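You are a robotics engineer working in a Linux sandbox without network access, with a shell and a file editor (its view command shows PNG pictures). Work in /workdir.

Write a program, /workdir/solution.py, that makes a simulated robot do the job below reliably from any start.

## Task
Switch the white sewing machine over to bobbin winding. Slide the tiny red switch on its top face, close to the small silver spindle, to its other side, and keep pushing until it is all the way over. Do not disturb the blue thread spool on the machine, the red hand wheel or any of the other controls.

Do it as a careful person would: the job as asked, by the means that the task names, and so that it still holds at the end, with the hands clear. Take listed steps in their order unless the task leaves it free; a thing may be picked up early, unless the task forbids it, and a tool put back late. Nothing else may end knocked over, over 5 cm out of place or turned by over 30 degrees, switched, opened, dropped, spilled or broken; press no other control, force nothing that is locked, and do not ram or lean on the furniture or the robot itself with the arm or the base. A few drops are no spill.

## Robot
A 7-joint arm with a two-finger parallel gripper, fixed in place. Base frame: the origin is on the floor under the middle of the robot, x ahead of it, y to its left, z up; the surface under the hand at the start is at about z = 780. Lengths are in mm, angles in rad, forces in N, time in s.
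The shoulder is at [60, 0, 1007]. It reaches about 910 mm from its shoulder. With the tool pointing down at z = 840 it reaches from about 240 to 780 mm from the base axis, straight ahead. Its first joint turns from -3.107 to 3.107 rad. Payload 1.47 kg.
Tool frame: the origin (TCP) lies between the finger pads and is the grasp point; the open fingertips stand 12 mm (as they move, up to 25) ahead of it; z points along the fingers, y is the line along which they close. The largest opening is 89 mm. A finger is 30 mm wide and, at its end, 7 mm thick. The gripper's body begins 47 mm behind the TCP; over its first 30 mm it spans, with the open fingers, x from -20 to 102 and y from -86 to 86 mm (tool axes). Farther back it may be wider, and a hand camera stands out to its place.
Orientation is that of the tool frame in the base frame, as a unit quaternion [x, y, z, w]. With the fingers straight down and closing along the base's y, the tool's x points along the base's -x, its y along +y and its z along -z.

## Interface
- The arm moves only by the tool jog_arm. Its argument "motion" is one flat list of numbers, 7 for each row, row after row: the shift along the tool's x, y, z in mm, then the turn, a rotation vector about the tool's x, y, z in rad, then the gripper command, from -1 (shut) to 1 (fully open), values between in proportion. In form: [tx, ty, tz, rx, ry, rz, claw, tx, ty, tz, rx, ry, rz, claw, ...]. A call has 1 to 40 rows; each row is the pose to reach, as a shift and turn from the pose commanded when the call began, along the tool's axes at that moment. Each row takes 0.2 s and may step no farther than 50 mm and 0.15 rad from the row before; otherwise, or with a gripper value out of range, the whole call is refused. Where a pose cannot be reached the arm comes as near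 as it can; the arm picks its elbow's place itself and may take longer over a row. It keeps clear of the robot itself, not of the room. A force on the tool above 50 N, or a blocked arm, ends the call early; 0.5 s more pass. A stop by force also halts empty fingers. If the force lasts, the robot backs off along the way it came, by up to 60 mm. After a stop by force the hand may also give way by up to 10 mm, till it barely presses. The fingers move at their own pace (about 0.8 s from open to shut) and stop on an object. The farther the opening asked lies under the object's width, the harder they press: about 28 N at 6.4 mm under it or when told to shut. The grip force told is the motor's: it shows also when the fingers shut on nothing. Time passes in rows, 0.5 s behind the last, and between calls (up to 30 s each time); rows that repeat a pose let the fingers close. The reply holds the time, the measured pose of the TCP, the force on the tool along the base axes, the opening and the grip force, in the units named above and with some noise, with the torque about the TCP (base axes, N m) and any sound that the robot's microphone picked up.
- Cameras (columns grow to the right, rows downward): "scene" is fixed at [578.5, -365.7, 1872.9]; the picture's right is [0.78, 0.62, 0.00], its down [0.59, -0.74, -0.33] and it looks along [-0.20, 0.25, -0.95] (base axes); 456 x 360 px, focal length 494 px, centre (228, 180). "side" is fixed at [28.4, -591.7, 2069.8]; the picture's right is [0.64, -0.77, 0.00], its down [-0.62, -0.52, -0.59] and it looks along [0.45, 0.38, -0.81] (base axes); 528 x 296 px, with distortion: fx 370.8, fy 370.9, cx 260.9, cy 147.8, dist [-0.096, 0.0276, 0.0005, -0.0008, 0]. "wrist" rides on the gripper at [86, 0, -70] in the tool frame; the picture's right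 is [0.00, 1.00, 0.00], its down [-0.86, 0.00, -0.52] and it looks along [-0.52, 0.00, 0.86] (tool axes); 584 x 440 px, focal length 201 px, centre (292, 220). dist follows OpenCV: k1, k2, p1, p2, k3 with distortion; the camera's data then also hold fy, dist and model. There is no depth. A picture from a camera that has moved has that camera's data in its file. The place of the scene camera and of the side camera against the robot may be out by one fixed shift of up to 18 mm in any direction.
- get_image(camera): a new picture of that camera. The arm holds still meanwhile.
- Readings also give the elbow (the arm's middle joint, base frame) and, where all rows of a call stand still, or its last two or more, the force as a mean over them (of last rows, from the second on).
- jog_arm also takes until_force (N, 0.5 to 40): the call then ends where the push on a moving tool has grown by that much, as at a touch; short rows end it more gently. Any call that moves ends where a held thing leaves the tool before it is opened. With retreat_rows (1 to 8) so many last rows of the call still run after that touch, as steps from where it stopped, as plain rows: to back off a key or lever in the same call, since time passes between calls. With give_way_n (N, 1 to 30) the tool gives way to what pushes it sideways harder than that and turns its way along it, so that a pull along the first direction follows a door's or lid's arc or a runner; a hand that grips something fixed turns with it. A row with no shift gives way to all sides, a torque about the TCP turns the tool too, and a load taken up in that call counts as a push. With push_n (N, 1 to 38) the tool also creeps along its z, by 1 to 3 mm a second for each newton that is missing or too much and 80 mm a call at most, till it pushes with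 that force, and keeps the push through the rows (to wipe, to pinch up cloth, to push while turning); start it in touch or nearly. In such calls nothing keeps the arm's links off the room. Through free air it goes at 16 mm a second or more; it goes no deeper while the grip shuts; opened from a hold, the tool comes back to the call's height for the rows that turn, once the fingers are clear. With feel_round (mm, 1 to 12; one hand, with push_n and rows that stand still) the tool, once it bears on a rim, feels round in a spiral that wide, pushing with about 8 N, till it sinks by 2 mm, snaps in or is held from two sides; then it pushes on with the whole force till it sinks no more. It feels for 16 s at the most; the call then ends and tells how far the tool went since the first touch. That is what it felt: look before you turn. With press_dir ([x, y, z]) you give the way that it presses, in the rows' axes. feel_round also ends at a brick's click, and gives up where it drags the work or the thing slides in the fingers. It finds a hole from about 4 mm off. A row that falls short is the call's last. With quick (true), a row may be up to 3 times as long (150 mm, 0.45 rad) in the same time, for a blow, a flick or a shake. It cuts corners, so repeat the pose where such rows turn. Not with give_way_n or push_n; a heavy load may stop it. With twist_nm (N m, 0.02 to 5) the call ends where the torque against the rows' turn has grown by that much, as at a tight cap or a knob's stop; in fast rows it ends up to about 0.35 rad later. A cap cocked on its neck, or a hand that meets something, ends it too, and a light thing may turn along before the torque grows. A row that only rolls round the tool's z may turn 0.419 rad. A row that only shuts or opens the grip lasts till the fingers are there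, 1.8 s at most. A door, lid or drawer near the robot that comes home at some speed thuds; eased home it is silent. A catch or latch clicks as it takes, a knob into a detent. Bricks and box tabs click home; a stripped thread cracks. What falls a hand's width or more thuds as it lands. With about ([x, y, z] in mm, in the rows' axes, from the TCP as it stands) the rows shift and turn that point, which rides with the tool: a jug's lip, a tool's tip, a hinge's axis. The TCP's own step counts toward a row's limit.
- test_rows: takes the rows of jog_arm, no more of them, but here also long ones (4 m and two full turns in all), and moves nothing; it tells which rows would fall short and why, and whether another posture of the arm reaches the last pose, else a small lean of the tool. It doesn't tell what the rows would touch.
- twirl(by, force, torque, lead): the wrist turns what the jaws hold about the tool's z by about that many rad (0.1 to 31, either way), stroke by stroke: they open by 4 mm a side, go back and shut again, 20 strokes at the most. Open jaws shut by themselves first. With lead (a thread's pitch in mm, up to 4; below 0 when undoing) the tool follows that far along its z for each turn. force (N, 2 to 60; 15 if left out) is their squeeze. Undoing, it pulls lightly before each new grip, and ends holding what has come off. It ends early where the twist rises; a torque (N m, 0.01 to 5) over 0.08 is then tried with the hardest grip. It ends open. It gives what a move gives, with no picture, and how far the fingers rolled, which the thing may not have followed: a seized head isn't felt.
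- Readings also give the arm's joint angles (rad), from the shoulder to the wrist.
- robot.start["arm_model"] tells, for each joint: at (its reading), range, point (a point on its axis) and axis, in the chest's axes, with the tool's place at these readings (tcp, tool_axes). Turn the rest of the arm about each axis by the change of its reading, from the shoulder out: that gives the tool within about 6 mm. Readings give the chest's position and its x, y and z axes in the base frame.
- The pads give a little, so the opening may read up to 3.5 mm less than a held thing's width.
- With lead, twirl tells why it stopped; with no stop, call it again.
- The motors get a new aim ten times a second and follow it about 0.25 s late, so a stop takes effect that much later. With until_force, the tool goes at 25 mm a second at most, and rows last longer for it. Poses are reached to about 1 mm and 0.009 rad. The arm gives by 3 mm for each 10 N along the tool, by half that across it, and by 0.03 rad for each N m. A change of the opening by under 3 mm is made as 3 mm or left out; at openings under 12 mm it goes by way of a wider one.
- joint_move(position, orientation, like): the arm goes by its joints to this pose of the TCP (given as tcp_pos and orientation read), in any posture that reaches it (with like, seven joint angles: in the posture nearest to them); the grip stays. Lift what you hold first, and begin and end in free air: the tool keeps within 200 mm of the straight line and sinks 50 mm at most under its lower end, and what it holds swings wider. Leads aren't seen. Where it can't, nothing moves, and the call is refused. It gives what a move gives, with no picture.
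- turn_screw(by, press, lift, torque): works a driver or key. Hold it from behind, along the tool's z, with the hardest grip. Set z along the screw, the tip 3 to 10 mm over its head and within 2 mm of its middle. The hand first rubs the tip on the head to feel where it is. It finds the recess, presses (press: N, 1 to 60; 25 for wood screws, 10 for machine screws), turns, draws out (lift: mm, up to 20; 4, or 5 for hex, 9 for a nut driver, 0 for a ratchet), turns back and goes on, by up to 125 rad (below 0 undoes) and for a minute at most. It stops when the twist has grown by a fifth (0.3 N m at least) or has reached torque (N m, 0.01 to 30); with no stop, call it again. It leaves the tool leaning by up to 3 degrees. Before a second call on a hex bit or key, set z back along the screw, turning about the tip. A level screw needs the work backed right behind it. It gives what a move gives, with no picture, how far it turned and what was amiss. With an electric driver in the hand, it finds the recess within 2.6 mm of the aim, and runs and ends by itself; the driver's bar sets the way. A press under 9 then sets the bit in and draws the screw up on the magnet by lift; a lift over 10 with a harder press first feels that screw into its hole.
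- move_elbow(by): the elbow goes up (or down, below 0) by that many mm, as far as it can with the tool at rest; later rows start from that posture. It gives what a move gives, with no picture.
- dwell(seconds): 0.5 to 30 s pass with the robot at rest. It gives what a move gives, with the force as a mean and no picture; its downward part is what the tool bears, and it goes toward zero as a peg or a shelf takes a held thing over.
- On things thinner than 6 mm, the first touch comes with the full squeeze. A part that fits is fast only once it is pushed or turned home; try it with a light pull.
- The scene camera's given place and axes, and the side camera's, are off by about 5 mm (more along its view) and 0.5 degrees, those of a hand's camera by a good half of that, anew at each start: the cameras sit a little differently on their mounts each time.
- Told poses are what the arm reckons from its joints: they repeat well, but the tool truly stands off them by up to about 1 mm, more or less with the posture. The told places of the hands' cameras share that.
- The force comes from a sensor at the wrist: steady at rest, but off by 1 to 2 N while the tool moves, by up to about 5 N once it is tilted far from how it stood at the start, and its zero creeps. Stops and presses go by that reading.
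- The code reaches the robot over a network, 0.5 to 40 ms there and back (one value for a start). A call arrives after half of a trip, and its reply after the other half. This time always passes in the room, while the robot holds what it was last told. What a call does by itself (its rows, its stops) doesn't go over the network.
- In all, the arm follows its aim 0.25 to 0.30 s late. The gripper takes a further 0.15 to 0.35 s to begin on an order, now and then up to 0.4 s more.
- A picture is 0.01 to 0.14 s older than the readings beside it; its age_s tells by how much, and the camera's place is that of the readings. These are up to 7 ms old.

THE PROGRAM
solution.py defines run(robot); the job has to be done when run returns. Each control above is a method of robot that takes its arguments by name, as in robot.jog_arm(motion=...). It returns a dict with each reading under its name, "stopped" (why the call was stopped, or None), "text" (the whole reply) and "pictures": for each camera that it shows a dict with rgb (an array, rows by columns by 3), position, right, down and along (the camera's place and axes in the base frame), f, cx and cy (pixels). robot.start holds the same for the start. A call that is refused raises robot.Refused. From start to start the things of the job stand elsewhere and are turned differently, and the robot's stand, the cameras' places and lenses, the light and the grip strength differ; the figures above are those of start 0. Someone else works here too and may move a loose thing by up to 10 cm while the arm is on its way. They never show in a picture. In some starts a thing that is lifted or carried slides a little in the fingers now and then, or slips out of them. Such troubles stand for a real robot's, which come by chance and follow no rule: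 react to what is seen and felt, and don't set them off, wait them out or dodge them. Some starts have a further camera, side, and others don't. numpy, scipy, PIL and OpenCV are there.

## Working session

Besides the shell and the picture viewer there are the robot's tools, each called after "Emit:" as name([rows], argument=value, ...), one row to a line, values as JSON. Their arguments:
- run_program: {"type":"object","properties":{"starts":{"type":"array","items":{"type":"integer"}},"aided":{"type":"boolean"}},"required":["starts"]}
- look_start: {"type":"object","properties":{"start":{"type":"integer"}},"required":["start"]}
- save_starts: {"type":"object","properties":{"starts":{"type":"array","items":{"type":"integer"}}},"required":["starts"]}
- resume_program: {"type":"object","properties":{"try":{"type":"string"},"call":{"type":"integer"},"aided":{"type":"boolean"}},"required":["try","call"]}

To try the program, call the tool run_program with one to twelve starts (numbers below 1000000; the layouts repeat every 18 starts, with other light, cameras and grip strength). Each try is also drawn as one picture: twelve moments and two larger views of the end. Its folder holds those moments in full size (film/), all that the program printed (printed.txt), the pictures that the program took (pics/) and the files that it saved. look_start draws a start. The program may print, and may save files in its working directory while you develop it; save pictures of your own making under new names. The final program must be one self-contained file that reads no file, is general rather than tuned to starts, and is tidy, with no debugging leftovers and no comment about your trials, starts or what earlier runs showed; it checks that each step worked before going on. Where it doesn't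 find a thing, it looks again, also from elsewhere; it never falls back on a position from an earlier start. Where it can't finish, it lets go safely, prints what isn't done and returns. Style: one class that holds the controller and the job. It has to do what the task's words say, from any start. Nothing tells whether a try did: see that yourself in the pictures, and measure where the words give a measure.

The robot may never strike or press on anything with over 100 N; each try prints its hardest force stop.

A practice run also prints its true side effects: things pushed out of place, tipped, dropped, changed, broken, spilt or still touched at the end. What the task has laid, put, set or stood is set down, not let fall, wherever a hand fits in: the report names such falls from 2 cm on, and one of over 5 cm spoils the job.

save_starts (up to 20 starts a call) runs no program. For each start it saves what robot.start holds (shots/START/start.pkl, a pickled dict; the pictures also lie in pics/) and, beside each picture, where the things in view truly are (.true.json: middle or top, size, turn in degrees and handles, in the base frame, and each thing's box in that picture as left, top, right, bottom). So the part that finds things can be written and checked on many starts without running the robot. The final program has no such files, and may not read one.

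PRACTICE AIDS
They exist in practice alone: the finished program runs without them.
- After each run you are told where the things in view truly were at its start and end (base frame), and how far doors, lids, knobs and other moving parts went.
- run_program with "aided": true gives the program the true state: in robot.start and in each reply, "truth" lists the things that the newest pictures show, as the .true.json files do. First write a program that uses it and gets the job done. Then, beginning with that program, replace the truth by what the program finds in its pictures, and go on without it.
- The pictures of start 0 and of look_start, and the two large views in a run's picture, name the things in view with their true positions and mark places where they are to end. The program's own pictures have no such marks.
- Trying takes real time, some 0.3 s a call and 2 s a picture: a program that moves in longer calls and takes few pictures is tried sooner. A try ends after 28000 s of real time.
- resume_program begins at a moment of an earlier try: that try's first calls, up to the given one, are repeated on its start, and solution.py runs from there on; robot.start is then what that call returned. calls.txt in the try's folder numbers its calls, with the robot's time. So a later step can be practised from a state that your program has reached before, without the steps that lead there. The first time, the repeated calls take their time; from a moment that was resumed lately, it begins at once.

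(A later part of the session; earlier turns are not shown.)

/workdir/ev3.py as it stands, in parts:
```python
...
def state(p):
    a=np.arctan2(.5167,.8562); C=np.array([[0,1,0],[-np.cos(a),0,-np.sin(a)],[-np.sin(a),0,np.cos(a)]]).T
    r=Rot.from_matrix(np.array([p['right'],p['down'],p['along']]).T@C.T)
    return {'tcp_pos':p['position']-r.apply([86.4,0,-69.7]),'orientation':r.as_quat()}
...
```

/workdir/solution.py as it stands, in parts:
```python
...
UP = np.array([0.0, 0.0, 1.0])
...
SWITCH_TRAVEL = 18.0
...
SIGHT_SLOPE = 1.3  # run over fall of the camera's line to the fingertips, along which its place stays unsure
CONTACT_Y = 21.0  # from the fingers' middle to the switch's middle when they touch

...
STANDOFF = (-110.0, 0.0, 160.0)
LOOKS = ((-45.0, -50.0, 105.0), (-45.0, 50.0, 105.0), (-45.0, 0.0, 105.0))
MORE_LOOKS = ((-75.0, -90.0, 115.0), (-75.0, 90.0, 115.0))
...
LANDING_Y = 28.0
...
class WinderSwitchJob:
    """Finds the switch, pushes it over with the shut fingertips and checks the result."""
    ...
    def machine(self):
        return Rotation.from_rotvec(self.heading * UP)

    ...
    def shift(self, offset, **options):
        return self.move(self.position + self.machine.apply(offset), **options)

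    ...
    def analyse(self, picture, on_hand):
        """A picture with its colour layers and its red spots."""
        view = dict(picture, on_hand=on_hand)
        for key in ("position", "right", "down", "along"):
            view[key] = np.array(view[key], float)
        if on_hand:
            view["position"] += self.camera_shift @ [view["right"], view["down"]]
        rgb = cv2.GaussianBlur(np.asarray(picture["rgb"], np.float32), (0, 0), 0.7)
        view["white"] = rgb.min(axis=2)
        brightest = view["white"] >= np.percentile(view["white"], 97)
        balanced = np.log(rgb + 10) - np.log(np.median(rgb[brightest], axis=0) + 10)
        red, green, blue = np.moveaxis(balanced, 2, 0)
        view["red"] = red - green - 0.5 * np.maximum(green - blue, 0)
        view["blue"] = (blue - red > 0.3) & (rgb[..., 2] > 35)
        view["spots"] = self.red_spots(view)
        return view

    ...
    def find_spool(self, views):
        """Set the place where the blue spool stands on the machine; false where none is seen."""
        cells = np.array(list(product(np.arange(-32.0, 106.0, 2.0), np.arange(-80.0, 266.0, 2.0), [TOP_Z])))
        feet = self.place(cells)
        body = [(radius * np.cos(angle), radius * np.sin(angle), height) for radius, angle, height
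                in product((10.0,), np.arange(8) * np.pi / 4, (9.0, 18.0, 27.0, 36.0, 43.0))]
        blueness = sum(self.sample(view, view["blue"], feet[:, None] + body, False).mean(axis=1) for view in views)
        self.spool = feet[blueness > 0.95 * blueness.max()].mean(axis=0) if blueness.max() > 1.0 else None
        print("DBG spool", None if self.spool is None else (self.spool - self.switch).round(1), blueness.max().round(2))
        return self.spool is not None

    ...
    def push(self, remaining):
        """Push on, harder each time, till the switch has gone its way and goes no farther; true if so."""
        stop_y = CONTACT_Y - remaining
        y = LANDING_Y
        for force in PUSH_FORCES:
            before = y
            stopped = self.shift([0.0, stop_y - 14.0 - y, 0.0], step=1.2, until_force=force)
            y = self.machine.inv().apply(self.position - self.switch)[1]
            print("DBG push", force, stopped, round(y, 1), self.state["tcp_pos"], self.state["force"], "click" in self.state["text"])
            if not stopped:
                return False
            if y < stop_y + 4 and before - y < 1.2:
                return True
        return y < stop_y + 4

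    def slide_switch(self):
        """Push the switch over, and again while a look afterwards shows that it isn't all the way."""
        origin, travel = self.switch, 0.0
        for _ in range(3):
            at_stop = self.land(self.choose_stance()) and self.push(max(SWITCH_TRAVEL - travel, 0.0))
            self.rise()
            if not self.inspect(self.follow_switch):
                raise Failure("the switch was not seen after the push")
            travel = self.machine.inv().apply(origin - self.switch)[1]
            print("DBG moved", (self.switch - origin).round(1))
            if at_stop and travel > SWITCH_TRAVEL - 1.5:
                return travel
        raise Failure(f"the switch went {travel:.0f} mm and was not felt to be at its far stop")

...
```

Emit:
run_program(starts=[1,5,13,61])

```text
start 1: the program ran to its end; ended at 98 s after 66 calls; force stops 0; side effects: none; picture: runs/007_start1/film.png
truly, at the start (base frame, mm): bobbin winder switch middle [550.0, -308.0, 1057.0], slid to 0.0 (shut 0.0, open 18.0); machine thread spool middle [592.0, -268.0, 1077.0], turned -36.0 degrees; stud press lever middle [375.0, 260.0, 1064.0], turned to -0.0 degrees (shut 0.0, open 42.0); sewing machine sew button middle [531.0, -70.0, 952.0], slid to -0.0 (shut 0.0, open 3.0); stud press ram middle [421.0, 260.0, 904.0], slid to -0.0 (shut 0.0, open 44.0)
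truly, at the end (base frame, mm): bobbin winder switch middle [550.0, -326.0, 1057.0], slid to 18.0 (shut 0.0, open 18.0); machine thread spool middle [592.0, -268.0, 1077.0], turned -36.0 degrees; bobbin winder spindle middle [586.0, -340.0, 1052.0], turned to -0.0 degrees (shut 0.0, open 360.0); sewing machine hand wheel middle [586.0, -404.0, 990.0], turned to 0.0 degrees (shut 0.0, open 360.0); sewing machine speed dial middle [506.0, -325.0, 940.0], turned to 0.0 degrees (shut 0.0, open 100.0); sewing machine middle [586.0, -195.0, 922.0], turned -90.0 degrees; thread spool middle [810.0, -304.0, 1185.0], turned -107.0 degrees; sewing machine sew button middle [531.0, -70.0, 952.0], slid to -0.0 (shut 0.0, open 3.0); thread spool middle [807.0, -239.0, 1185.0], turned -96.0 degrees; sewing machine power switch middle [492.0, -360.0, 817.0], turned to -0.0 degrees (shut 0.0, open 18.0); ribbon reel middle [816.0, -471.0, 1167.0], turned -63.0 degrees; shirt button middle [783.0, -542.0, 1160.0], turned -101.0 degrees; shirt button middle [802.0, -129.0, 1160.0], turned -85.0 degrees; thread spool middle [850.0, -415.0, 1185.0], turned -83.0 degrees; thread spool middle [839.0, -188.0, 1185.0], turned -90.0 degrees
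truly, parts that move: bobbin winder switch slides from 0 (shut) to 18 (open) mm: 0 at the start, 0 to 18 on the way, 18 at the end; stud press lever turns from 0 (shut) to 42 (open) degrees: -0 at the start, -0 to -0 on the way, -0 at the end; sewing machine sew button slides from 0 (shut) to 3 (open) mm: -0 at the start, -0 to -0 on the way, -0 at the end; stud press ram slides from 0 (shut) to 44 (open) mm: -0 at the start, -0 to -0 on the way, -0 at the end; bobbin winder spindle turns from 0 (shut) to 360 (open) degrees: 0 at the start, 0 to 0 on the way, -0 at the end; sewing machine speed dial turns from 0 (shut) to 100 (open) degrees: 0 at the start, 0 to 0 on the way, 0 at the end; sewing machine hand wheel turns from 0 (shut) to 360 (open) degrees: 0 at the start, 0 to 0 on the way, 0 at the end; presser foot slides from 0 (shut) to 14 (open) mm: 13.7 at the start, 13.7 to 13.9 on the way, 13.9 at the end
DBG find [ 551.5 -309.3 1052.9] -1.5 3 0.48
DBG calib [-2.  3.]
DBG find [ 546.8 -307.5 1060.2] 0.0 3 0.65
DBG spool [46. 41. -7.] 1.92
DBG stance (0.26, -14.0) [18.9, 23.9, 19.8, 18.8] 4
DBG land True -3.4 [541.4, -278.9, 1077.5] [-0.1, 0.3, 0.4]
DBG push 10.0 True -3.6 [545.8, -311.1, 1080.5] [-0.4, 1.6, 0.2] True
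DBG push 16.0 False -4.3 [546.7, -311.8, 1080.7] [-5.6, 12.8, 2.7] False
DBG calib [-1.7  2.5]
DBG spool [43. 58. -7.] 1.95
DBG moved [ -0.1 -17.9  -0.9]
DBG stance (0.26, -14.0) [20.7, 25.0, 21.5, 20.6] 4
DBG land True -2.6 [540.6, -297.3, 1077.3] [0.0, 0.0, 0.4]
DBG push 10.0 True 14.4 [544.3, -311.0, 1080.0] [-0.5, 1.1, 0.3] False
DBG push 16.0 False 13.9 [545.3, -311.5, 1080.2] [-5.7, 12.1, 3.2] False
DBG calib [-1.9  2.6]
DBG spool [43. 58. -7.] 1.88
DBG moved [ -0.  -17.8  -1.6]
DBG stance (0.26, -14.0) [20.7, 25.0, 21.5, 20.6] 4
DBG land True -1.9 [540.8, -296.9, 1077.4] [-0.2, 0.2, 1.2]
DBG push 10.0 True 14.0 [543.5, -311.3, 1080.0] [-0.6, 1.2, 0.5] False
DBG push 16.0 False 13.8 [544.0, -311.5, 1080.0] [-4.6, 11.7, 1.5] False
DBG calib [-2.   2.8]
DBG spool [44.7 58.7 -7. ] 1.85
DBG moved [  0.7 -17.9  -2. ]
Not done: the bobbin winder switch is not known to be over, because the switch went 18 mm and was not felt to be at its far stop.

start 5: the program ran to its end; ended at 93 s after 66 calls; force stops 0; side effects: none; picture: runs/007_start5/film.png
truly, at the start (base frame, mm): bobbin winder switch middle [600.0, -308.0, 1057.0], slid to 0.0 (shut 0.0, open 18.0); machine thread spool middle [666.0, -250.0, 1077.0], turned -180.0 degrees; stud press lever middle [425.0, 260.0, 1064.0], turned to -0.0 degrees (shut 0.0, open 42.0); stud press ram middle [471.0, 260.0, 904.0], slid to -0.0 (shut 0.0, open 44.0)
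truly, at the end (base frame, mm): bobbin winder switch middle [600.0, -326.0, 1057.0], slid to 18.0 (shut 0.0, open 18.0); machine thread spool middle [666.0, -250.0, 1077.0], turned 180.0 degrees; bobbin winder spindle middle [636.0, -340.0, 1052.0], turned to -0.0 degrees (shut 0.0, open 360.0); sewing machine hand wheel middle [636.0, -404.0, 990.0], turned to 0.0 degrees (shut 0.0, open 360.0); sewing machine speed dial middle [556.0, -325.0, 940.0], turned to 0.0 degrees (shut 0.0, open 100.0); sewing machine middle [636.0, -195.0, 922.0], turned -90.0 degrees; thread spool middle [860.0, -304.0, 1185.0], turned -107.0 degrees; thread spool middle [857.0, -239.0, 1185.0], turned -96.0 degrees; sewing machine sew button middle [581.0, -70.0, 952.0], slid to -0.0 (shut 0.0, open 3.0); ribbon reel middle [866.0, -471.0, 1167.0], turned -63.0 degrees; shirt button middle [833.0, -542.0, 1160.0], turned -101.0 degrees; shirt button middle [852.0, -129.0, 1160.0], turned -85.0 degrees; thread spool middle [900.0, -415.0, 1185.0], turned -83.0 degrees; thread spool middle [889.0, -188.0, 1185.0], turned -90.0 degrees; presser foot middle [619.0, -32.0, 904.0], slid to 13.9 (shut 0.0, open 14.0)
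truly, parts that move: bobbin winder switch slides from 0 (shut) to 18 (open) mm: 0 at the start, 0 to 18 on the way, 18 at the end; stud press lever turns from 0 (shut) to 42 (open) degrees: -0 at the start, -0 to -0 on the way, -0 at the end; stud press ram slides from 0 (shut) to 44 (open) mm: -0 at the start, -0 to -0 on the way, -0 at the end; bobbin winder spindle turns from 0 (shut) to 360 (open) degrees: 0 at the start, 0 to 0 on the way, -0 at the end; sewing machine speed dial turns from 0 (shut) to 100 (open) degrees: 0 at the start, 0 to 0 on the way, 0 at the end; sewing machine hand wheel turns from 0 (shut) to 360 (open) degrees: 0 at the start, 0 to 0 on the way, 0 at the end; sewing machine sew button slides from 0 (shut) to 3 (open) mm: -0 at the start, -0 to -0 on the way, -0 at the end; presser foot slides from 0 (shut) to 14 (open) mm: 13.7 at the start, 13.7 to 13.9 on the way, 13.9 at the end
DBG find [ 607.1 -308.6 1052.5] -1.5 3 0.47
DBG calib [-3.2  1.1]
DBG find [ 604.4 -308.1 1052.7] 0.5 3 0.52
DBG spool [64.5 59.6 -7. ] 1.17
DBG stance (0.26, -14.0) [41.1, 45.8, 41.9, 41.0] 4
DBG land True 3.0 [597.9, -280.9, 1076.3] [-0.2, 0.2, 0.6]
DBG push 10.0 True -2.8 [595.4, -311.0, 1079.6] [0.4, 1.1, 0.9] True
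DBG push 16.0 False -2.9 [595.1, -311.1, 1079.2] [-6.3, 14.3, 1.8] False
DBG calib [-3.   0.8]
DBG spool [67.7 76.9 -7. ] 1.17
DBG moved [  0.2 -17.5  -0.1]
DBG stance (0.26, -14.0) [51.9, 56.1, 52.7, 51.8] 4
DBG land True 3.1 [598.5, -297.6, 1076.3] [-0.3, 0.3, 0.6]
DBG push 10.0 True 14.9 [595.2, -310.8, 1079.1] [-0.2, 1.6, 0.4] False
DBG push 16.0 False 14.5 [595.3, -311.2, 1079.3] [-6.4, 14.5, 1.3] False
DBG calib [-3.1  0.5]
DBG spool [65.7 75.4 -7. ] 1.52
DBG moved [ -1.  -17.7   0.9]
DBG stance (0.26, -14.0) [49.4, 53.7, 50.2, 49.3] 4
DBG land True 2.2 [597.6, -297.6, 1076.4] [-0.3, 0.3, 0.5]
DBG push 10.0 True 15.2 [595.6, -310.7, 1079.2] [0.7, 1.5, -0.3] False
DBG push 16.0 True 14.8 [595.4, -311.1, 1079.6] [-1.1, 2.0, 0.5] False
DBG calib [-3.   0.4]
DBG spool [66.9 75.3 -7. ] 1.5
DBG moved [ -0.8 -17.5   0.5]
Done: the bobbin winder switch went 17.5 mm and stands at its far stop.

start 13: the program ran to its end; ended at 103 s after 81 calls; force stops 0; side effects: none; picture: runs/007_start13/film.png
truly, at the start (base frame, mm): bobbin winder switch middle [600.0, -308.0, 1057.0], slid to 0.0 (shut 0.0, open 18.0); machine thread spool middle [666.0, -250.0, 1077.0], turned -180.0 degrees; stud press lever middle [425.0, 260.0, 1064.0], turned to -0.0 degrees (shut 0.0, open 42.0); sewing machine sew button middle [581.0, -70.0, 952.0], slid to -0.0 (shut 0.0, open 3.0)
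truly, at the end (base frame, mm): bobbin winder switch middle [600.0, -326.0, 1057.0], slid to 18.0 (shut 0.0, open 18.0); machine thread spool middle [666.0, -250.0, 1077.0], turned -180.0 degrees; bobbin winder spindle middle [636.0, -340.0, 1052.0], turned to -0.0 degrees (shut 0.0, open 360.0); sewing machine hand wheel middle [636.0, -404.0, 990.0], turned to 0.0 degrees (shut 0.0, open 360.0); sewing machine speed dial middle [556.0, -325.0, 940.0], turned to 0.0 degrees (shut 0.0, open 100.0); sewing machine middle [636.0, -195.0, 922.0], turned -90.0 degrees; thread spool middle [860.0, -304.0, 1185.0], turned -107.0 degrees; thread spool middle [857.0, -239.0, 1185.0], turned -96.0 degrees; sewing machine sew button middle [581.0, -70.0, 952.0], slid to -0.0 (shut 0.0, open 3.0); sewing machine power switch middle [542.0, -360.0, 817.0], turned to -0.0 degrees (shut 0.0, open 18.0); ribbon reel middle [866.0, -471.0, 1167.0], turned -63.0 degrees; shirt button middle [833.0, -542.0, 1160.0], turned -101.0 degrees; shirt button middle [852.0, -129.0, 1160.0], turned -85.0 degrees; thread spool middle [900.0, -415.0, 1185.0], turned -83.0 degrees; thread spool middle [889.0, -188.0, 1185.0], turned -90.0 degrees; presser foot middle [619.0, -32.0, 904.0], slid to 13.9 (shut 0.0, open 14.0)
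truly, parts that move: bobbin winder switch slides from 0 (shut) to 18 (open) mm: 0 at the start, 0 to 18 on the way, 18 at the end; stud press lever turns from 0 (shut) to 42 (open) degrees: -0 at the start, -0 to -0 on the way, -0 at the end; sewing machine sew button slides from 0 (shut) to 3 (open) mm: -0 at the start, -0 to -0 on the way, -0 at the end; bobbin winder spindle turns from 0 (shut) to 360 (open) degrees: 0 at the start, 0 to 0 on the way, -0 at the end; sewing machine hand wheel turns from 0 (shut) to 360 (open) degrees: 0 at the start, 0 to 0 on the way, 0 at the end; sewing machine speed dial turns from 0 (shut) to 100 (open) degrees: 0 at the start, 0 to 0 on the way, 0 at the end; sewing machine power switch turns from 0 (shut) to 18 (open) degrees: -0 at the start, -0 to -0 on the way, -0 at the end; presser foot slides from 0 (shut) to 14 (open) mm: 13.7 at the start, 13.7 to 13.9 on the way, 13.9 at the end
DBG find [ 610.3 -312.8 1065.7] -1.5 2 0.54
DBG find [ 605.4 -309.7 1047.5] -1.5 3 0.57
DBG calib [1.8 1.8]
DBG find [ 606.2 -307.  1049.4] -0.5 3 0.63
DBG spool [67.5 57.4 -7. ] 1.62
DBG stance (0.26, -14.0) [42.6, 47.4, 43.5, 42.5] 4
DBG land True 5.6 [600.7, -278.4, 1075.6] [-0.2, 0.2, 1.1]
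DBG push 10.0 True -3.3 [593.1, -310.2, 1078.4] [0.4, 0.5, 0.3] True
DBG push 16.0 False -3.6 [593.3, -310.5, 1078.4] [-4.8, 12.0, 1.5] False
DBG calib [1.7 1.6]
DBG spool [67.1 75.4 -7. ] 1.52
DBG moved [  0.2 -17.8  -0.7]
DBG stance (0.26, -14.0) [50.1, 54.3, 50.9, 50.0] 4
DBG land True 6.1 [600.7, -296.2, 1075.4] [-0.2, 0.3, 0.9]
DBG push 10.0 True 14.8 [593.5, -309.9, 1078.2] [-0.2, 1.1, 0.4] False
DBG push 16.0 False 14.4 [593.5, -310.3, 1078.5] [-4.9, 12.2, 1.2] False
DBG calib [2.2 2. ]
DBG spool [67.7 75.4 -7. ] 1.9
DBG moved [  0.1 -17.2  -0.5]
DBG stance (0.26, -14.0) [50.6, 54.8, 51.4, 50.5] 4
DBG land True 5.9 [600.7, -296.1, 1075.4] [-0.4, 0.3, 0.7]
DBG push 10.0 True 14.4 [593.3, -309.7, 1078.0] [-0.3, 1.0, 0.3] False
DBG push 16.0 False 14.0 [593.7, -310.1, 1078.2] [-4.2, 12.5, 1.2] False
DBG calib [1.9 1.5]
DBG spool [68.7 76.4 -7. ] 1.92
DBG moved [  0.3 -17.5  -1.3]
Not done: the bobbin winder switch is not known to be over, because the switch went 18 mm and was not felt to be at its far stop.

start 61: the program ran to its end; ended at 92 s after 70 calls; force stops 0; side effects: none; picture: runs/007_start61/film.png
truly, at the start (base frame, mm): bobbin winder switch middle [599.0, -258.0, 1057.0], slid to 0.0 (shut 0.0, open 18.0); machine thread spool middle [666.0, -200.0, 1077.0], turned 180.0 degrees
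truly, at the end (base frame, mm): bobbin winder switch middle [599.0, -276.0, 1057.0], slid to 18.0 (shut 0.0, open 18.0); machine thread spool middle [666.0, -200.0, 1077.0], turned 180.0 degrees; bobbin winder spindle middle [636.0, -290.0, 1052.0], turned to -0.0 degrees (shut 0.0, open 360.0); sewing machine hand wheel middle [636.0, -354.0, 990.0], turned to -0.0 degrees (shut 0.0, open 360.0); sewing machine speed dial middle [556.0, -275.0, 940.0], turned to 0.0 degrees (shut 0.0, open 100.0); sewing machine middle [636.0, -145.0, 922.0], turned -90.0 degrees; thread spool middle [860.0, -254.0, 1185.0], turned -107.0 degrees; sewing machine sew button middle [581.0, -20.0, 952.0], slid to -0.0 (shut 0.0, open 3.0); thread spool middle [857.0, -190.0, 1185.0], turned -96.0 degrees; sewing machine power switch middle [541.0, -310.0, 817.0], turned to -0.0 degrees (shut 0.0, open 18.0); ribbon reel middle [866.0, -422.0, 1167.0], turned -63.0 degrees; shirt button middle [832.0, -492.0, 1160.0], turned -101.0 degrees; shirt button middle [852.0, -79.0, 1160.0], turned -85.0 degrees; thread spool middle [899.0, -365.0, 1185.0], turned -83.0 degrees; thread spool middle [889.0, -139.0, 1185.0], turned -90.0 degrees; presser foot middle [619.0, 18.0, 904.0], slid to 13.9 (shut 0.0, open 14.0)
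truly, parts that move: bobbin winder switch slides from 0 (shut) to 18 (open) mm: 0 at the start, 0 to 18 on the way, 18 at the end; bobbin winder spindle turns from 0 (shut) to 360 (open) degrees: 0 at the start, 0 to 0 on the way, -0 at the end; sewing machine speed dial turns from 0 (shut) to 100 (open) degrees: 0 at the start, 0 to 0 on the way, 0 at the end; sewing machine hand wheel turns from 0 (shut) to 360 (open) degrees: 0 at the start, 0 to 0 on the way, -0 at the end; sewing machine sew button slides from 0 (shut) to 3 (open) mm: -0 at the start, -0 to -0 on the way, -0 at the end; presser foot slides from 0 (shut) to 14 (open) mm: 13.7 at the start, 13.7 to 13.9 on the way, 13.9 at the end; sewing machine power switch turns from 0 (shut) to 18 (open) degrees: -0 at the start, -0 to -0 on the way, -0 at the end
DBG find [ 595.3 -263.7 1056.4] -2.0 3 0.66
DBG calib [-0.7  0.7]
DBG find [ 595.7 -259.2 1055.8] -1.5 2 0.66
DBG spool [74.2 59.8 -7. ] 1.1
DBG stance (0.26, -14.0) [49.1, 53.8, 49.9, 49.0] 4
DBG land True 1.3 [590.5, -231.2, 1077.7] [0.1, 0.0, 0.5]
DBG push 10.0 True -2.8 [588.3, -261.8, 1080.3] [-0.6, 1.1, 0.0] True
DBG push 16.0 False -3.1 [588.7, -262.1, 1080.4] [-4.6, 11.5, 0.8] False
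DBG calib [-0.6  0.9]
DBG spool [76.4 76.7 -7. ] 1.02
DBG moved [  0.4 -18.4  -0.5]
DBG stance (0.26, -14.0) [58.2, 62.5, 59.0, 58.1] 4
DBG land True 1.6 [591.1, -249.0, 1077.5] [0.0, 0.2, 0.4]
DBG push 10.0 True 15.8 [588.7, -261.6, 1080.3] [-0.2, 1.2, 0.2] False
DBG push 16.0 False 15.5 [588.9, -262.0, 1080.3] [-5.2, 12.9, 1.5] False
DBG calib [-0.5  0.2]
DBG spool [75.8 77.8 -7. ] 1.25
DBG moved [  0.8 -18.2  -1.1]
DBG stance (0.26, -14.0) [58.3, 62.6, 59.1, 58.2] 4
DBG land True 2.3 [591.5, -249.9, 1077.6] [0.2, 0.3, 0.5]
DBG push 10.0 True 15.4 [588.4, -261.8, 1080.4] [0.0, 1.2, -0.1] False
DBG push 16.0 False 15.1 [588.6, -262.1, 1080.4] [-4.3, 11.5, 1.1] False
DBG calib [-0.4  0.6]
DBG spool [76.3 76.9 -7. ] 1.23
DBG moved [  0.  -17.9  -1. ]
Not done: the bobbin winder switch is not known to be over, because the switch went 18 mm and was not felt to be at its far stop.
```

```bash
cd /workdir; python3 - <<'E'
from PIL import Image
import glob
M=Image.new('RGB',(400*4,300*4))
for r,s in enumerate((1,5,13,61)):
    f=sorted(glob.glob(f'runs/007_start{s}/pics/*wrist.png'))
    f=f[-12:][:4]
    for i,k in enumerate(f): M.paste(Image.open(k).crop((140,100,540,400)),(i*400,r*300))
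M.save('pics/a.png')
E
```

```text
(no output)
```

View /workdir/pics/a.png

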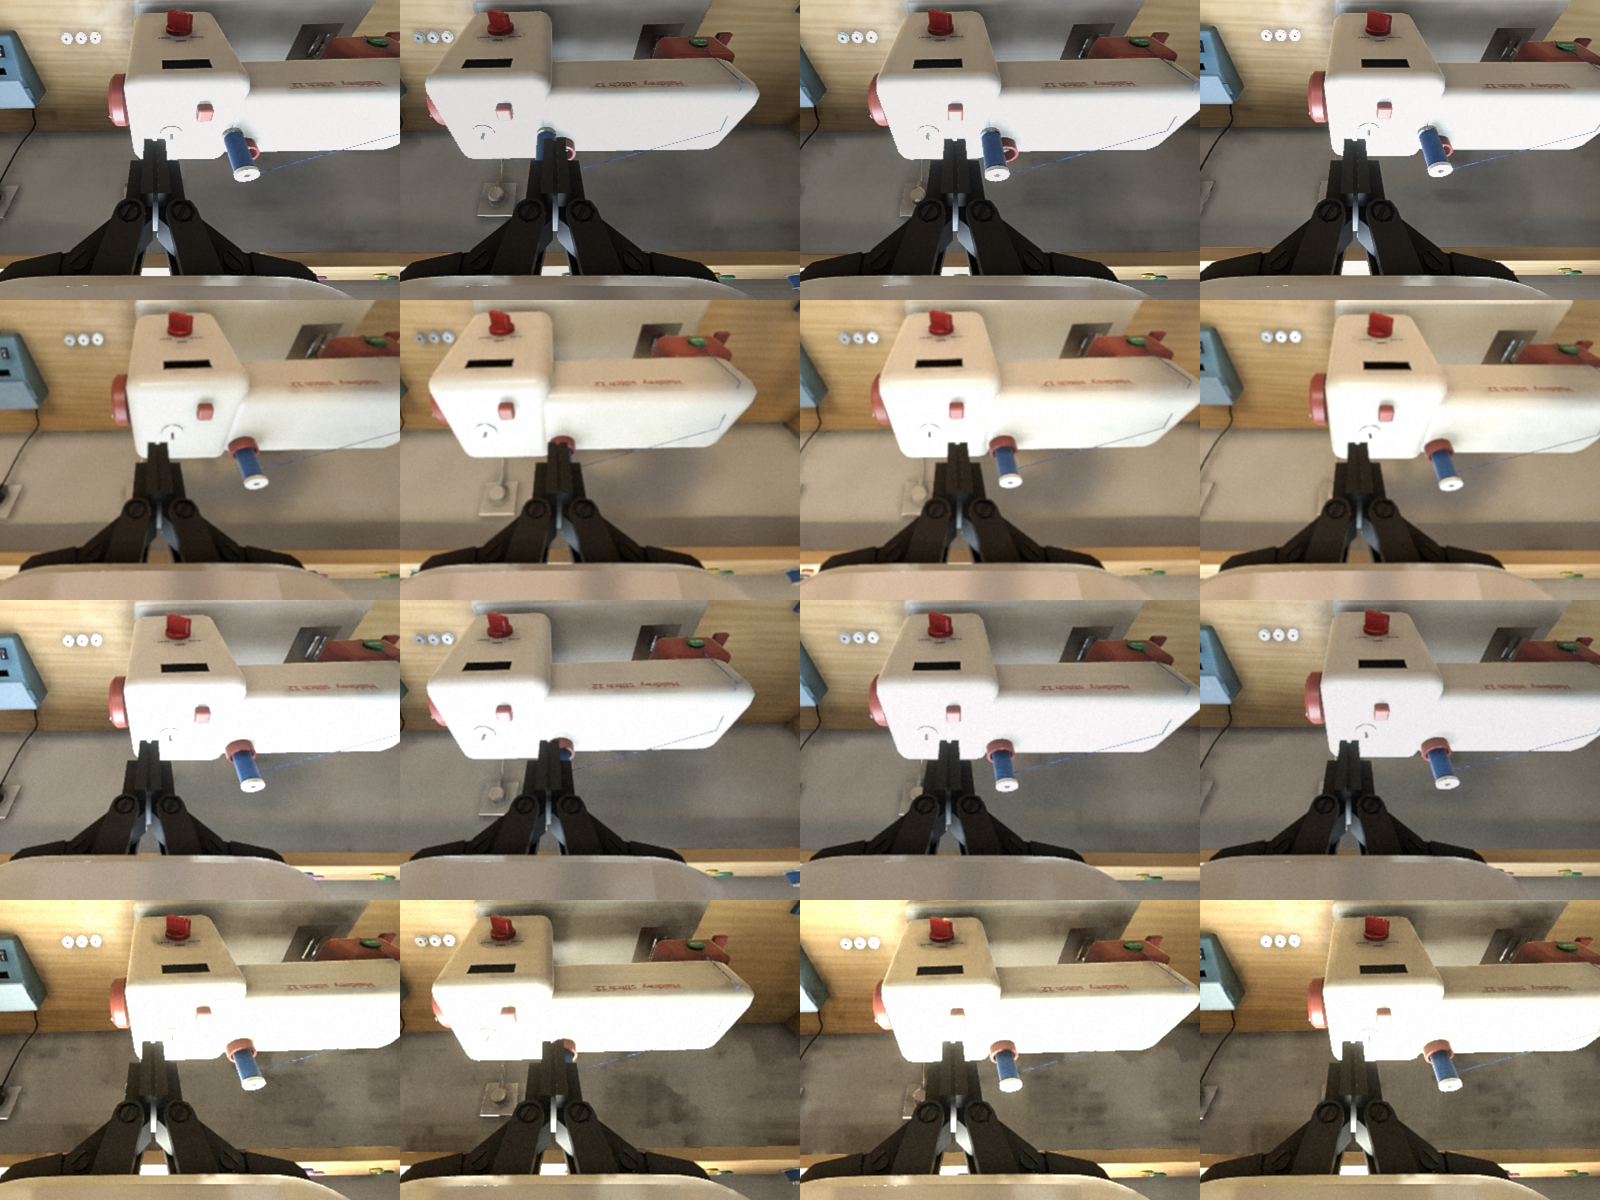

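View /workdir/runs/007_start1/film.png

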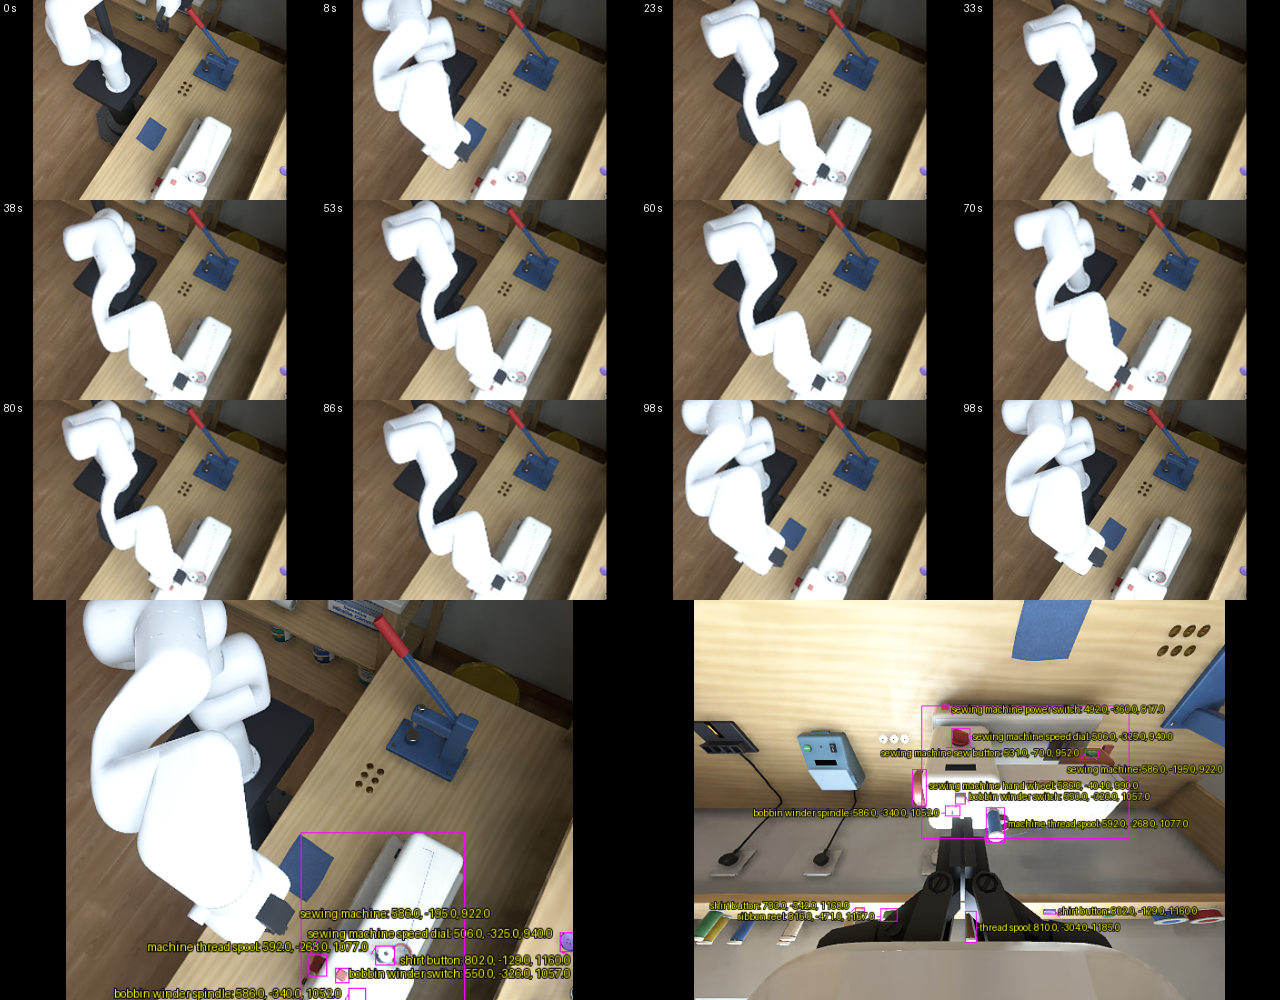

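```bash
cd /workdir; python3 - <<'E'
s=open('solution.py').read()
def rep(a,b):
    global s
    assert s.count(a)==1,a
    s=s.replace(a,b)
rep("CONTACT_Y = 21.0  # from the fingers' middle to the switch's middle when they touch",
    "CONTACT_Y = 15.0  # from the fingertips' middle to the switch's middle when they touch\nGIVE = 0.9  # how far the aim has to run ahead of a blocked hand for each newton, at most")
rep("LOOKS = ((-45.0, -50.0, 105.0), (-45.0, 50.0, 105.0), (-45.0, 0.0, 105.0))","LOOKS = ((-60.0, -55.0, 105.0), (-60.0, 55.0, 105.0), (-40.0, 0.0, 105.0))")
rep('''(blue - red > 0.3) & (rgb[..., 2] > 35)''','''np.clip((blue - red - 0.1) / 0.5, 0, 1) * (rgb[..., 2] > 35)''')
rep('''feet[:, None] + body, False)''','''feet[:, None] + body, 0.0)''')
rep("blueness.max() > 1.0","blueness.max() > 0.6")
a=s.index("        stop_y = CONTACT_Y - remaining"); b=s.index("    def slide_switch")
s=s[:a]+'''        stop_y = CONTACT_Y - remaining
        y = LANDING_Y
        for force in PUSH_FORCES:
            before = y
            stopped = self.shift([0.0, stop_y - y - GIVE * force - 4.0, 0.0], step=1.2, until_force=force)
            y = self.machine.inv().apply(self.position - self.switch)[1]
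            print("DBG push", force, stopped, round(y, 1), self.state["tcp_pos"], self.state["force"], "click" in self.state["text"])
            if not stopped:
                return False
            over = y < stop_y + SWITCH_TRAVEL / 2
            if over and before - y < 1.2:
                break
        return over

'''+s[b:]
open('solution.py','w').write(s)
open('base.py','w').write(s)
open('solution.py','w').write(s+'''

class Turned:
    def __init__(s, r, a, drop):
        s.r=r; s.T=Rotation.from_rotvec(a*UP); s.Refused=r.Refused; s.a=a
        s.start=s.fix(r.start)
        for c in drop: s.start["pictures"].pop(c,None)
    def fix(s,o):
        o=dict(o)
        if "tcp_pos" in o:
            o["tcp_pos"]=s.T.apply(o["tcp_pos"]).round(1).tolist(); o["orientation"]=(s.T*Rotation.from_quat(o["orientation"])).as_quat().tolist()
        o["pictures"]={c:{k:(s.T.apply(v) if k in("position","right","down","along") else v) for k,v in p.items()} for c,p in o.get("pictures",{}).items()}
        return o
    def jog_arm(s,**k): return s.fix(s.r.jog_arm(**k))
    def get_image(s,**k): return s.fix(s.r.get_image(**k))
    def test_rows(s,**k): return s.r.test_rows(**k)
    def joint_move(s,position,orientation,like):
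        like=[like[0]-s.a]+like[1:]
        return s.fix(s.r.joint_move(position=s.T.inv().apply(position).tolist(),orientation=(s.T.inv()*Rotation.from_quat(orientation)).as_quat().tolist(),like=like))

def run(robot):
    global STANCES, PUSH_FORCES
    y=robot.start["tcp_pos"][1]
    if abs(y+80.4)<2:
        STANCES=STANCES[3:]; PUSH_FORCES=(10.0,39.0); r=Turned(robot,0.0,["side","scene"])
    elif abs(y+289.9)<2:
        STANCES=STANCES[2:]; PUSH_FORCES=(10.0,39.0); r=Turned(robot,0.6,["side","scene"])
    elif abs(y-57.4)<2:
        PUSH_FORCES=(10.0,39.0); r=Turned(robot,-0.5,["side","scene"])
    else:
        STANCES=STANCES[1:]; PUSH_FORCES=(10.0,39.0); r=Turned(robot,0.0,["side"])
    WinderSwitchJob(r).run()
''')
E
```

```text
(no output)
```

Emit:
run_program(starts=[0,7,16,10])

```text
start 0: the program ran to its end; ended at 54 s after 33 calls; force stops 0; side effects: none; picture: runs/008_start0/film.png
truly, at the start (base frame, mm): bobbin winder switch middle [549.0, -308.0, 1057.0], slid to 0.0 (shut 0.0, open 18.0); machine thread spool middle [594.0, -229.0, 1077.0], turned 159.0 degrees; sewing machine sew button middle [531.0, -70.0, 952.0], slid to -0.0 (shut 0.0, open 3.0); stud press lever middle [375.0, 260.0, 1064.0], turned to -0.0 degrees (shut 0.0, open 42.0); bobbin winder spindle middle [586.0, -340.0, 1052.0], turned to 0.0 degrees (shut 0.0, open 360.0)
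truly, at the end (base frame, mm): bobbin winder switch middle [545.0, -344.0, 1057.0], slid to 18.0 (shut 0.0, open 18.0); machine thread spool middle [571.0, -238.0, 1077.0], turned 168.0 degrees; bobbin winder spindle middle [583.0, -352.0, 1052.0], turned to 0.2 degrees (shut 0.0, open 360.0); sewing machine speed dial middle [502.0, -349.0, 940.0], turned to 0.0 degrees (shut 0.0, open 100.0); sewing machine hand wheel middle [592.0, -415.0, 990.0], turned to -0.0 degrees (shut 0.0, open 360.0); sewing machine sew button middle [488.0, -93.0, 952.0], slid to -0.0 (shut 0.0, open 3.0); sewing machine middle [561.0, -209.0, 922.0], turned -81.0 degrees; thread spool middle [810.0, -304.0, 1185.0], turned -107.0 degrees; thread spool middle [807.0, -240.0, 1185.0], turned -96.0 degrees; shirt button middle [802.0, -129.0, 1160.0], turned -85.0 degrees; sewing machine power switch middle [492.0, -386.0, 817.0], turned to -0.0 degrees (shut 0.0, open 18.0); ribbon reel middle [816.0, -472.0, 1167.0], turned -63.0 degrees; presser foot middle [520.0, -50.0, 904.0], slid to 13.9 (shut 0.0, open 14.0); shirt button middle [782.0, -542.0, 1160.0], turned -101.0 degrees; thread spool middle [839.0, -189.0, 1185.0], turned -90.0 degrees; thread spool middle [849.0, -415.0, 1185.0], turned -83.0 degrees
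truly, parts that move: bobbin winder switch slides from 0 (shut) to 18 (open) mm: 0 at the start, 0 to 18 on the way, 18 at the end; sewing machine sew button slides from 0 (shut) to 3 (open) mm: -0 at the start, -0 to -0 on the way, -0 at the end; stud press lever turns from 0 (shut) to 42 (open) degrees: -0 at the start, -0 to -0 on the way, -0 at the end; bobbin winder spindle turns from 0 (shut) to 360 (open) degrees: 0 at the start, 0 to 0.2 on the way, 0.2 at the end; sewing machine speed dial turns from 0 (shut) to 100 (open) degrees: 0 at the start, 0 to 0 on the way, 0 at the end; sewing machine hand wheel turns from 0 (shut) to 360 (open) degrees: 0 at the start, 0 to 0 on the way, -0 at the end; presser foot slides from 0 (shut) to 14 (open) mm: 13.7 at the start, 13.7 to 13.9 on the way, 13.9 at the end; sewing machine power switch turns from 0 (shut) to 18 (open) degrees: -0 at the start, -0 to -0 on the way, -0 at the end
DBG find [ 546.4 -302.4 1058. ] 1.0 2 0.51
DBG calib [-3.4  0.2]
DBG find [ 550.9 -308.  1056.7] 0.5 3 0.6
DBG spool [43.8 77.1 -7. ] 1.58
DBG stance (0.7, -8.0) [34.2] 1
DBG land True 0.7 [538.3, -280.0, 1078.8] [-0.2, 0.4, 0.6]
DBG push 10.0 True -3.1 [538.4, -311.2, 1080.7] [-0.8, 2.0, 0.4] True
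DBG push 39.0 False -23.7 [540.4, -331.8, 1081.8] [-14.1, 29.4, 5.1] False
DBG calib [-3.3  0.1]
DBG calib [-2.9  0.1]
Not done: the bobbin winder switch is not known to be over, because the switch was not seen after the push.

start 7: the program ran to its end; ended at 12 s after 9 calls; force stops 0; side effects: none; picture: runs/008_start7/film.png
truly, at the start (base frame, mm): bobbin winder switch middle [599.0, -258.0, 1057.0], slid to 0.0 (shut 0.0, open 18.0); machine thread spool middle [666.0, -200.0, 1077.0], turned 180.0 degrees
truly, at the end (base frame, mm): bobbin winder switch middle [599.0, -258.0, 1057.0], slid to 0.0 (shut 0.0, open 18.0); machine thread spool middle [666.0, -200.0, 1077.0], turned 180.0 degrees; sewing machine sew button middle [581.0, -20.0, 952.0], slid to -0.0 (shut 0.0, open 3.0); bobbin winder spindle middle [636.0, -290.0, 1052.0], turned to 0.0 degrees (shut 0.0, open 360.0)
truly, parts that move: bobbin winder switch slides from 0 (shut) to 18 (open) mm: 0 at the start, 0 to 0 on the way, 0 at the end; sewing machine sew button slides from 0 (shut) to 3 (open) mm: -0 at the start, -0 to -0 on the way, -0 at the end; bobbin winder spindle turns from 0 (shut) to 360 (open) degrees: 0 at the start, 0 to 0 on the way, 0 at the end
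Not done: the bobbin winder switch is not known to be over, because the switch was not found.

start 16: the program ran to its end; ended at 59 s after 38 calls; force stops 0; side effects: none; picture: runs/008_start16/film.png
truly, at the start (base frame, mm): bobbin winder switch middle [549.0, -358.0, 1057.0], slid to 0.0 (shut 0.0, open 18.0); machine thread spool middle [616.0, -300.0, 1077.0], turned 180.0 degrees; stud press lever middle [375.0, 210.0, 1064.0], turned to -0.0 degrees (shut 0.0, open 42.0); stud press ram middle [421.0, 210.0, 904.0], slid to -0.0 (shut 0.0, open 44.0)
truly, at the end (base frame, mm): bobbin winder switch middle [543.0, -396.0, 1057.0], slid to 18.0 (shut 0.0, open 18.0); machine thread spool middle [593.0, -309.0, 1077.0], turned -172.0 degrees; bobbin winder spindle middle [582.0, -404.0, 1052.0], turned to 0.3 degrees (shut 0.0, open 360.0); sewing machine speed dial middle [501.0, -403.0, 940.0], turned to 0.0 degrees (shut 0.0, open 100.0); sewing machine hand wheel middle [593.0, -466.0, 990.0], turned to -0.0 degrees (shut 0.0, open 360.0); sewing machine sew button middle [482.0, -147.0, 952.0], slid to -0.0 (shut 0.0, open 3.0); sewing machine middle [557.0, -261.0, 922.0], turned -80.0 degrees; thread spool middle [810.0, -354.0, 1185.0], turned -107.0 degrees; thread spool middle [807.0, -290.0, 1185.0], turned -96.0 degrees; shirt button middle [802.0, -179.0, 1160.0], turned -85.0 degrees; presser foot middle [513.0, -103.0, 904.0], slid to 13.9 (shut 0.0, open 14.0); sewing machine power switch middle [492.0, -440.0, 817.0], turned to -0.0 degrees (shut 0.0, open 18.0); ribbon reel middle [816.0, -522.0, 1167.0], turned -63.0 degrees; thread spool middle [839.0, -239.0, 1185.0], turned -90.0 degrees; shirt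 button middle [782.0, -592.0, 1160.0], turned -101.0 degrees; thread spool middle [849.0, -465.0, 1185.0], turned -83.0 degrees
truly, parts that move: bobbin winder switch slides from 0 (shut) to 18 (open) mm: 0 at the start, 0 to 18 on the way, 18 at the end; stud press lever turns from 0 (shut) to 42 (open) degrees: -0 at the start, -0 to -0 on the way, -0 at the end; stud press ram slides from 0 (shut) to 44 (open) mm: -0 at the start, -0 to -0 on the way, -0 at the end; sewing machine sew button slides from 0 (shut) to 3 (open) mm: -0 at the start, -0 to -0 on the way, -0 at the end; bobbin winder spindle turns from 0 (shut) to 360 (open) degrees: 0 at the start, 0 to 0.3 on the way, 0.3 at the end; sewing machine hand wheel turns from 0 (shut) to 360 (open) degrees: 0 at the start, 0 to 0 on the way, -0 at the end; sewing machine speed dial turns from 0 (shut) to 100 (open) degrees: 0 at the start, 0 to 0 on the way, 0 at the end; presser foot slides from 0 (shut) to 14 (open) mm: 13.7 at the start, 13.7 to 13.9 on the way, 13.9 at the end
DBG find [ 310.9 -582.3 1056.7] -28.5 4 0.49
DBG calib [0.9 1. ]
DBG find [ 308.5 -577.7 1058.9] -29.0 3 0.49
DBG spool [88.5 18.4 -7. ] 1.07
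DBG stance (0.26, -14.0) [44.3, 49.0, 45.1, 44.2] 4
DBG land True -2.0 [316.9, -550.2, 1077.6] [-0.3, 0.6, 0.8]
DBG push 10.0 True -3.1 [305.0, -579.3, 1080.5] [-0.3, 1.3, 0.3] True
DBG push 39.0 False -24.9 [295.3, -598.9, 1082.4] [-12.2, 29.1, 5.8] False
DBG calib [0.7 1.2]
DBG calib [0.7 1.6]
Not done: the bobbin winder switch is not known to be over, because the switch was not seen after the push.

start 10: the program ran to its end; ended at 49 s after 34 calls; force stops 0; side effects: none; picture: runs/008_start10/film.png
truly, at the start (base frame, mm): bobbin winder switch middle [549.0, -358.0, 1057.0], slid to 0.0 (shut 0.0, open 18.0); machine thread spool middle [616.0, -300.0, 1077.0], turned 180.0 degrees; stud press lever middle [375.0, 210.0, 1064.0], turned to -0.0 degrees (shut 0.0, open 42.0); sewing machine sew button middle [531.0, -120.0, 952.0], slid to -0.0 (shut 0.0, open 3.0)
truly, at the end (base frame, mm): bobbin winder switch middle [545.0, -394.0, 1057.0], slid to 18.0 (shut 0.0, open 18.0); machine thread spool middle [597.0, -308.0, 1077.0], turned -172.0 degrees; bobbin winder spindle middle [583.0, -403.0, 1052.0], turned to 0.2 degrees (shut 0.0, open 360.0); sewing machine speed dial middle [502.0, -400.0, 940.0], turned to 0.0 degrees (shut 0.0, open 100.0); sewing machine hand wheel middle [592.0, -465.0, 990.0], turned to -0.0 degrees (shut 0.0, open 360.0); sewing machine sew button middle [488.0, -144.0, 952.0], slid to -0.0 (shut 0.0, open 3.0); sewing machine middle [561.0, -259.0, 922.0], turned -81.0 degrees; thread spool middle [810.0, -354.0, 1185.0], turned -107.0 degrees; thread spool middle [807.0, -290.0, 1185.0], turned -96.0 degrees; shirt button middle [802.0, -179.0, 1160.0], turned -85.0 degrees; sewing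 machine power switch middle [493.0, -437.0, 817.0], turned to -0.0 degrees (shut 0.0, open 18.0); presser foot middle [519.0, -101.0, 904.0], slid to 13.9 (shut 0.0, open 14.0); ribbon reel middle [816.0, -522.0, 1167.0], turned -63.0 degrees; thread spool middle [839.0, -239.0, 1185.0], turned -90.0 degrees; shirt button middle [782.0, -592.0, 1160.0], turned -101.0 degrees; thread spool middle [849.0, -465.0, 1185.0], turned -83.0 degrees
truly, parts that move: bobbin winder switch slides from 0 (shut) to 18 (open) mm: 0 at the start, 0 to 18 on the way, 18 at the end; stud press lever turns from 0 (shut) to 42 (open) degrees: -0 at the start, -0 to -0 on the way, -0 at the end; sewing machine sew button slides from 0 (shut) to 3 (open) mm: -0 at the start, -0 to -0 on the way, -0 at the end; bobbin winder spindle turns from 0 (shut) to 360 (open) degrees: 0 at the start, 0 to 0.2 on the way, 0.2 at the end; sewing machine speed dial turns from 0 (shut) to 100 (open) degrees: 0 at the start, 0 to 0 on the way, 0 at the end; sewing machine hand wheel turns from 0 (shut) to 360 (open) degrees: 0 at the start, 0 to 0 on the way, -0 at the end; presser foot slides from 0 (shut) to 14 (open) mm: 13.7 at the start, 13.7 to 13.9 on the way, 13.9 at the end; sewing machine power switch turns from 0 (shut) to 18 (open) degrees: -0 at the start, -0 to -0 on the way, -0 at the end
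DBG find [ 551.  -357.7 1053.9] -2.0 3 0.64
DBG calib [-0.8  0.2]
DBG find [ 548.4 -358.2 1057.3] -0.5 3 0.67
DBG spool [73.  59.9 -7. ] 1.12
DBG stance (0.26, -19.0) [53.4, 49.5, 48.5] 3
DBG land True -0.5 [537.6, -330.0, 1077.4] [-1.0, 0.6, 0.3]
DBG push 10.0 True -3.9 [538.0, -362.0, 1080.4] [-1.1, 1.7, 0.0] True
DBG push 39.0 False -26.3 [539.5, -384.4, 1085.3] [-14.2, 29.0, 8.4] False
DBG calib [-0.8  0.3]
DBG calib [-1.1  0.4]
Not done: the bobbin winder switch is not known to be over, because the switch was not seen after the push.
```

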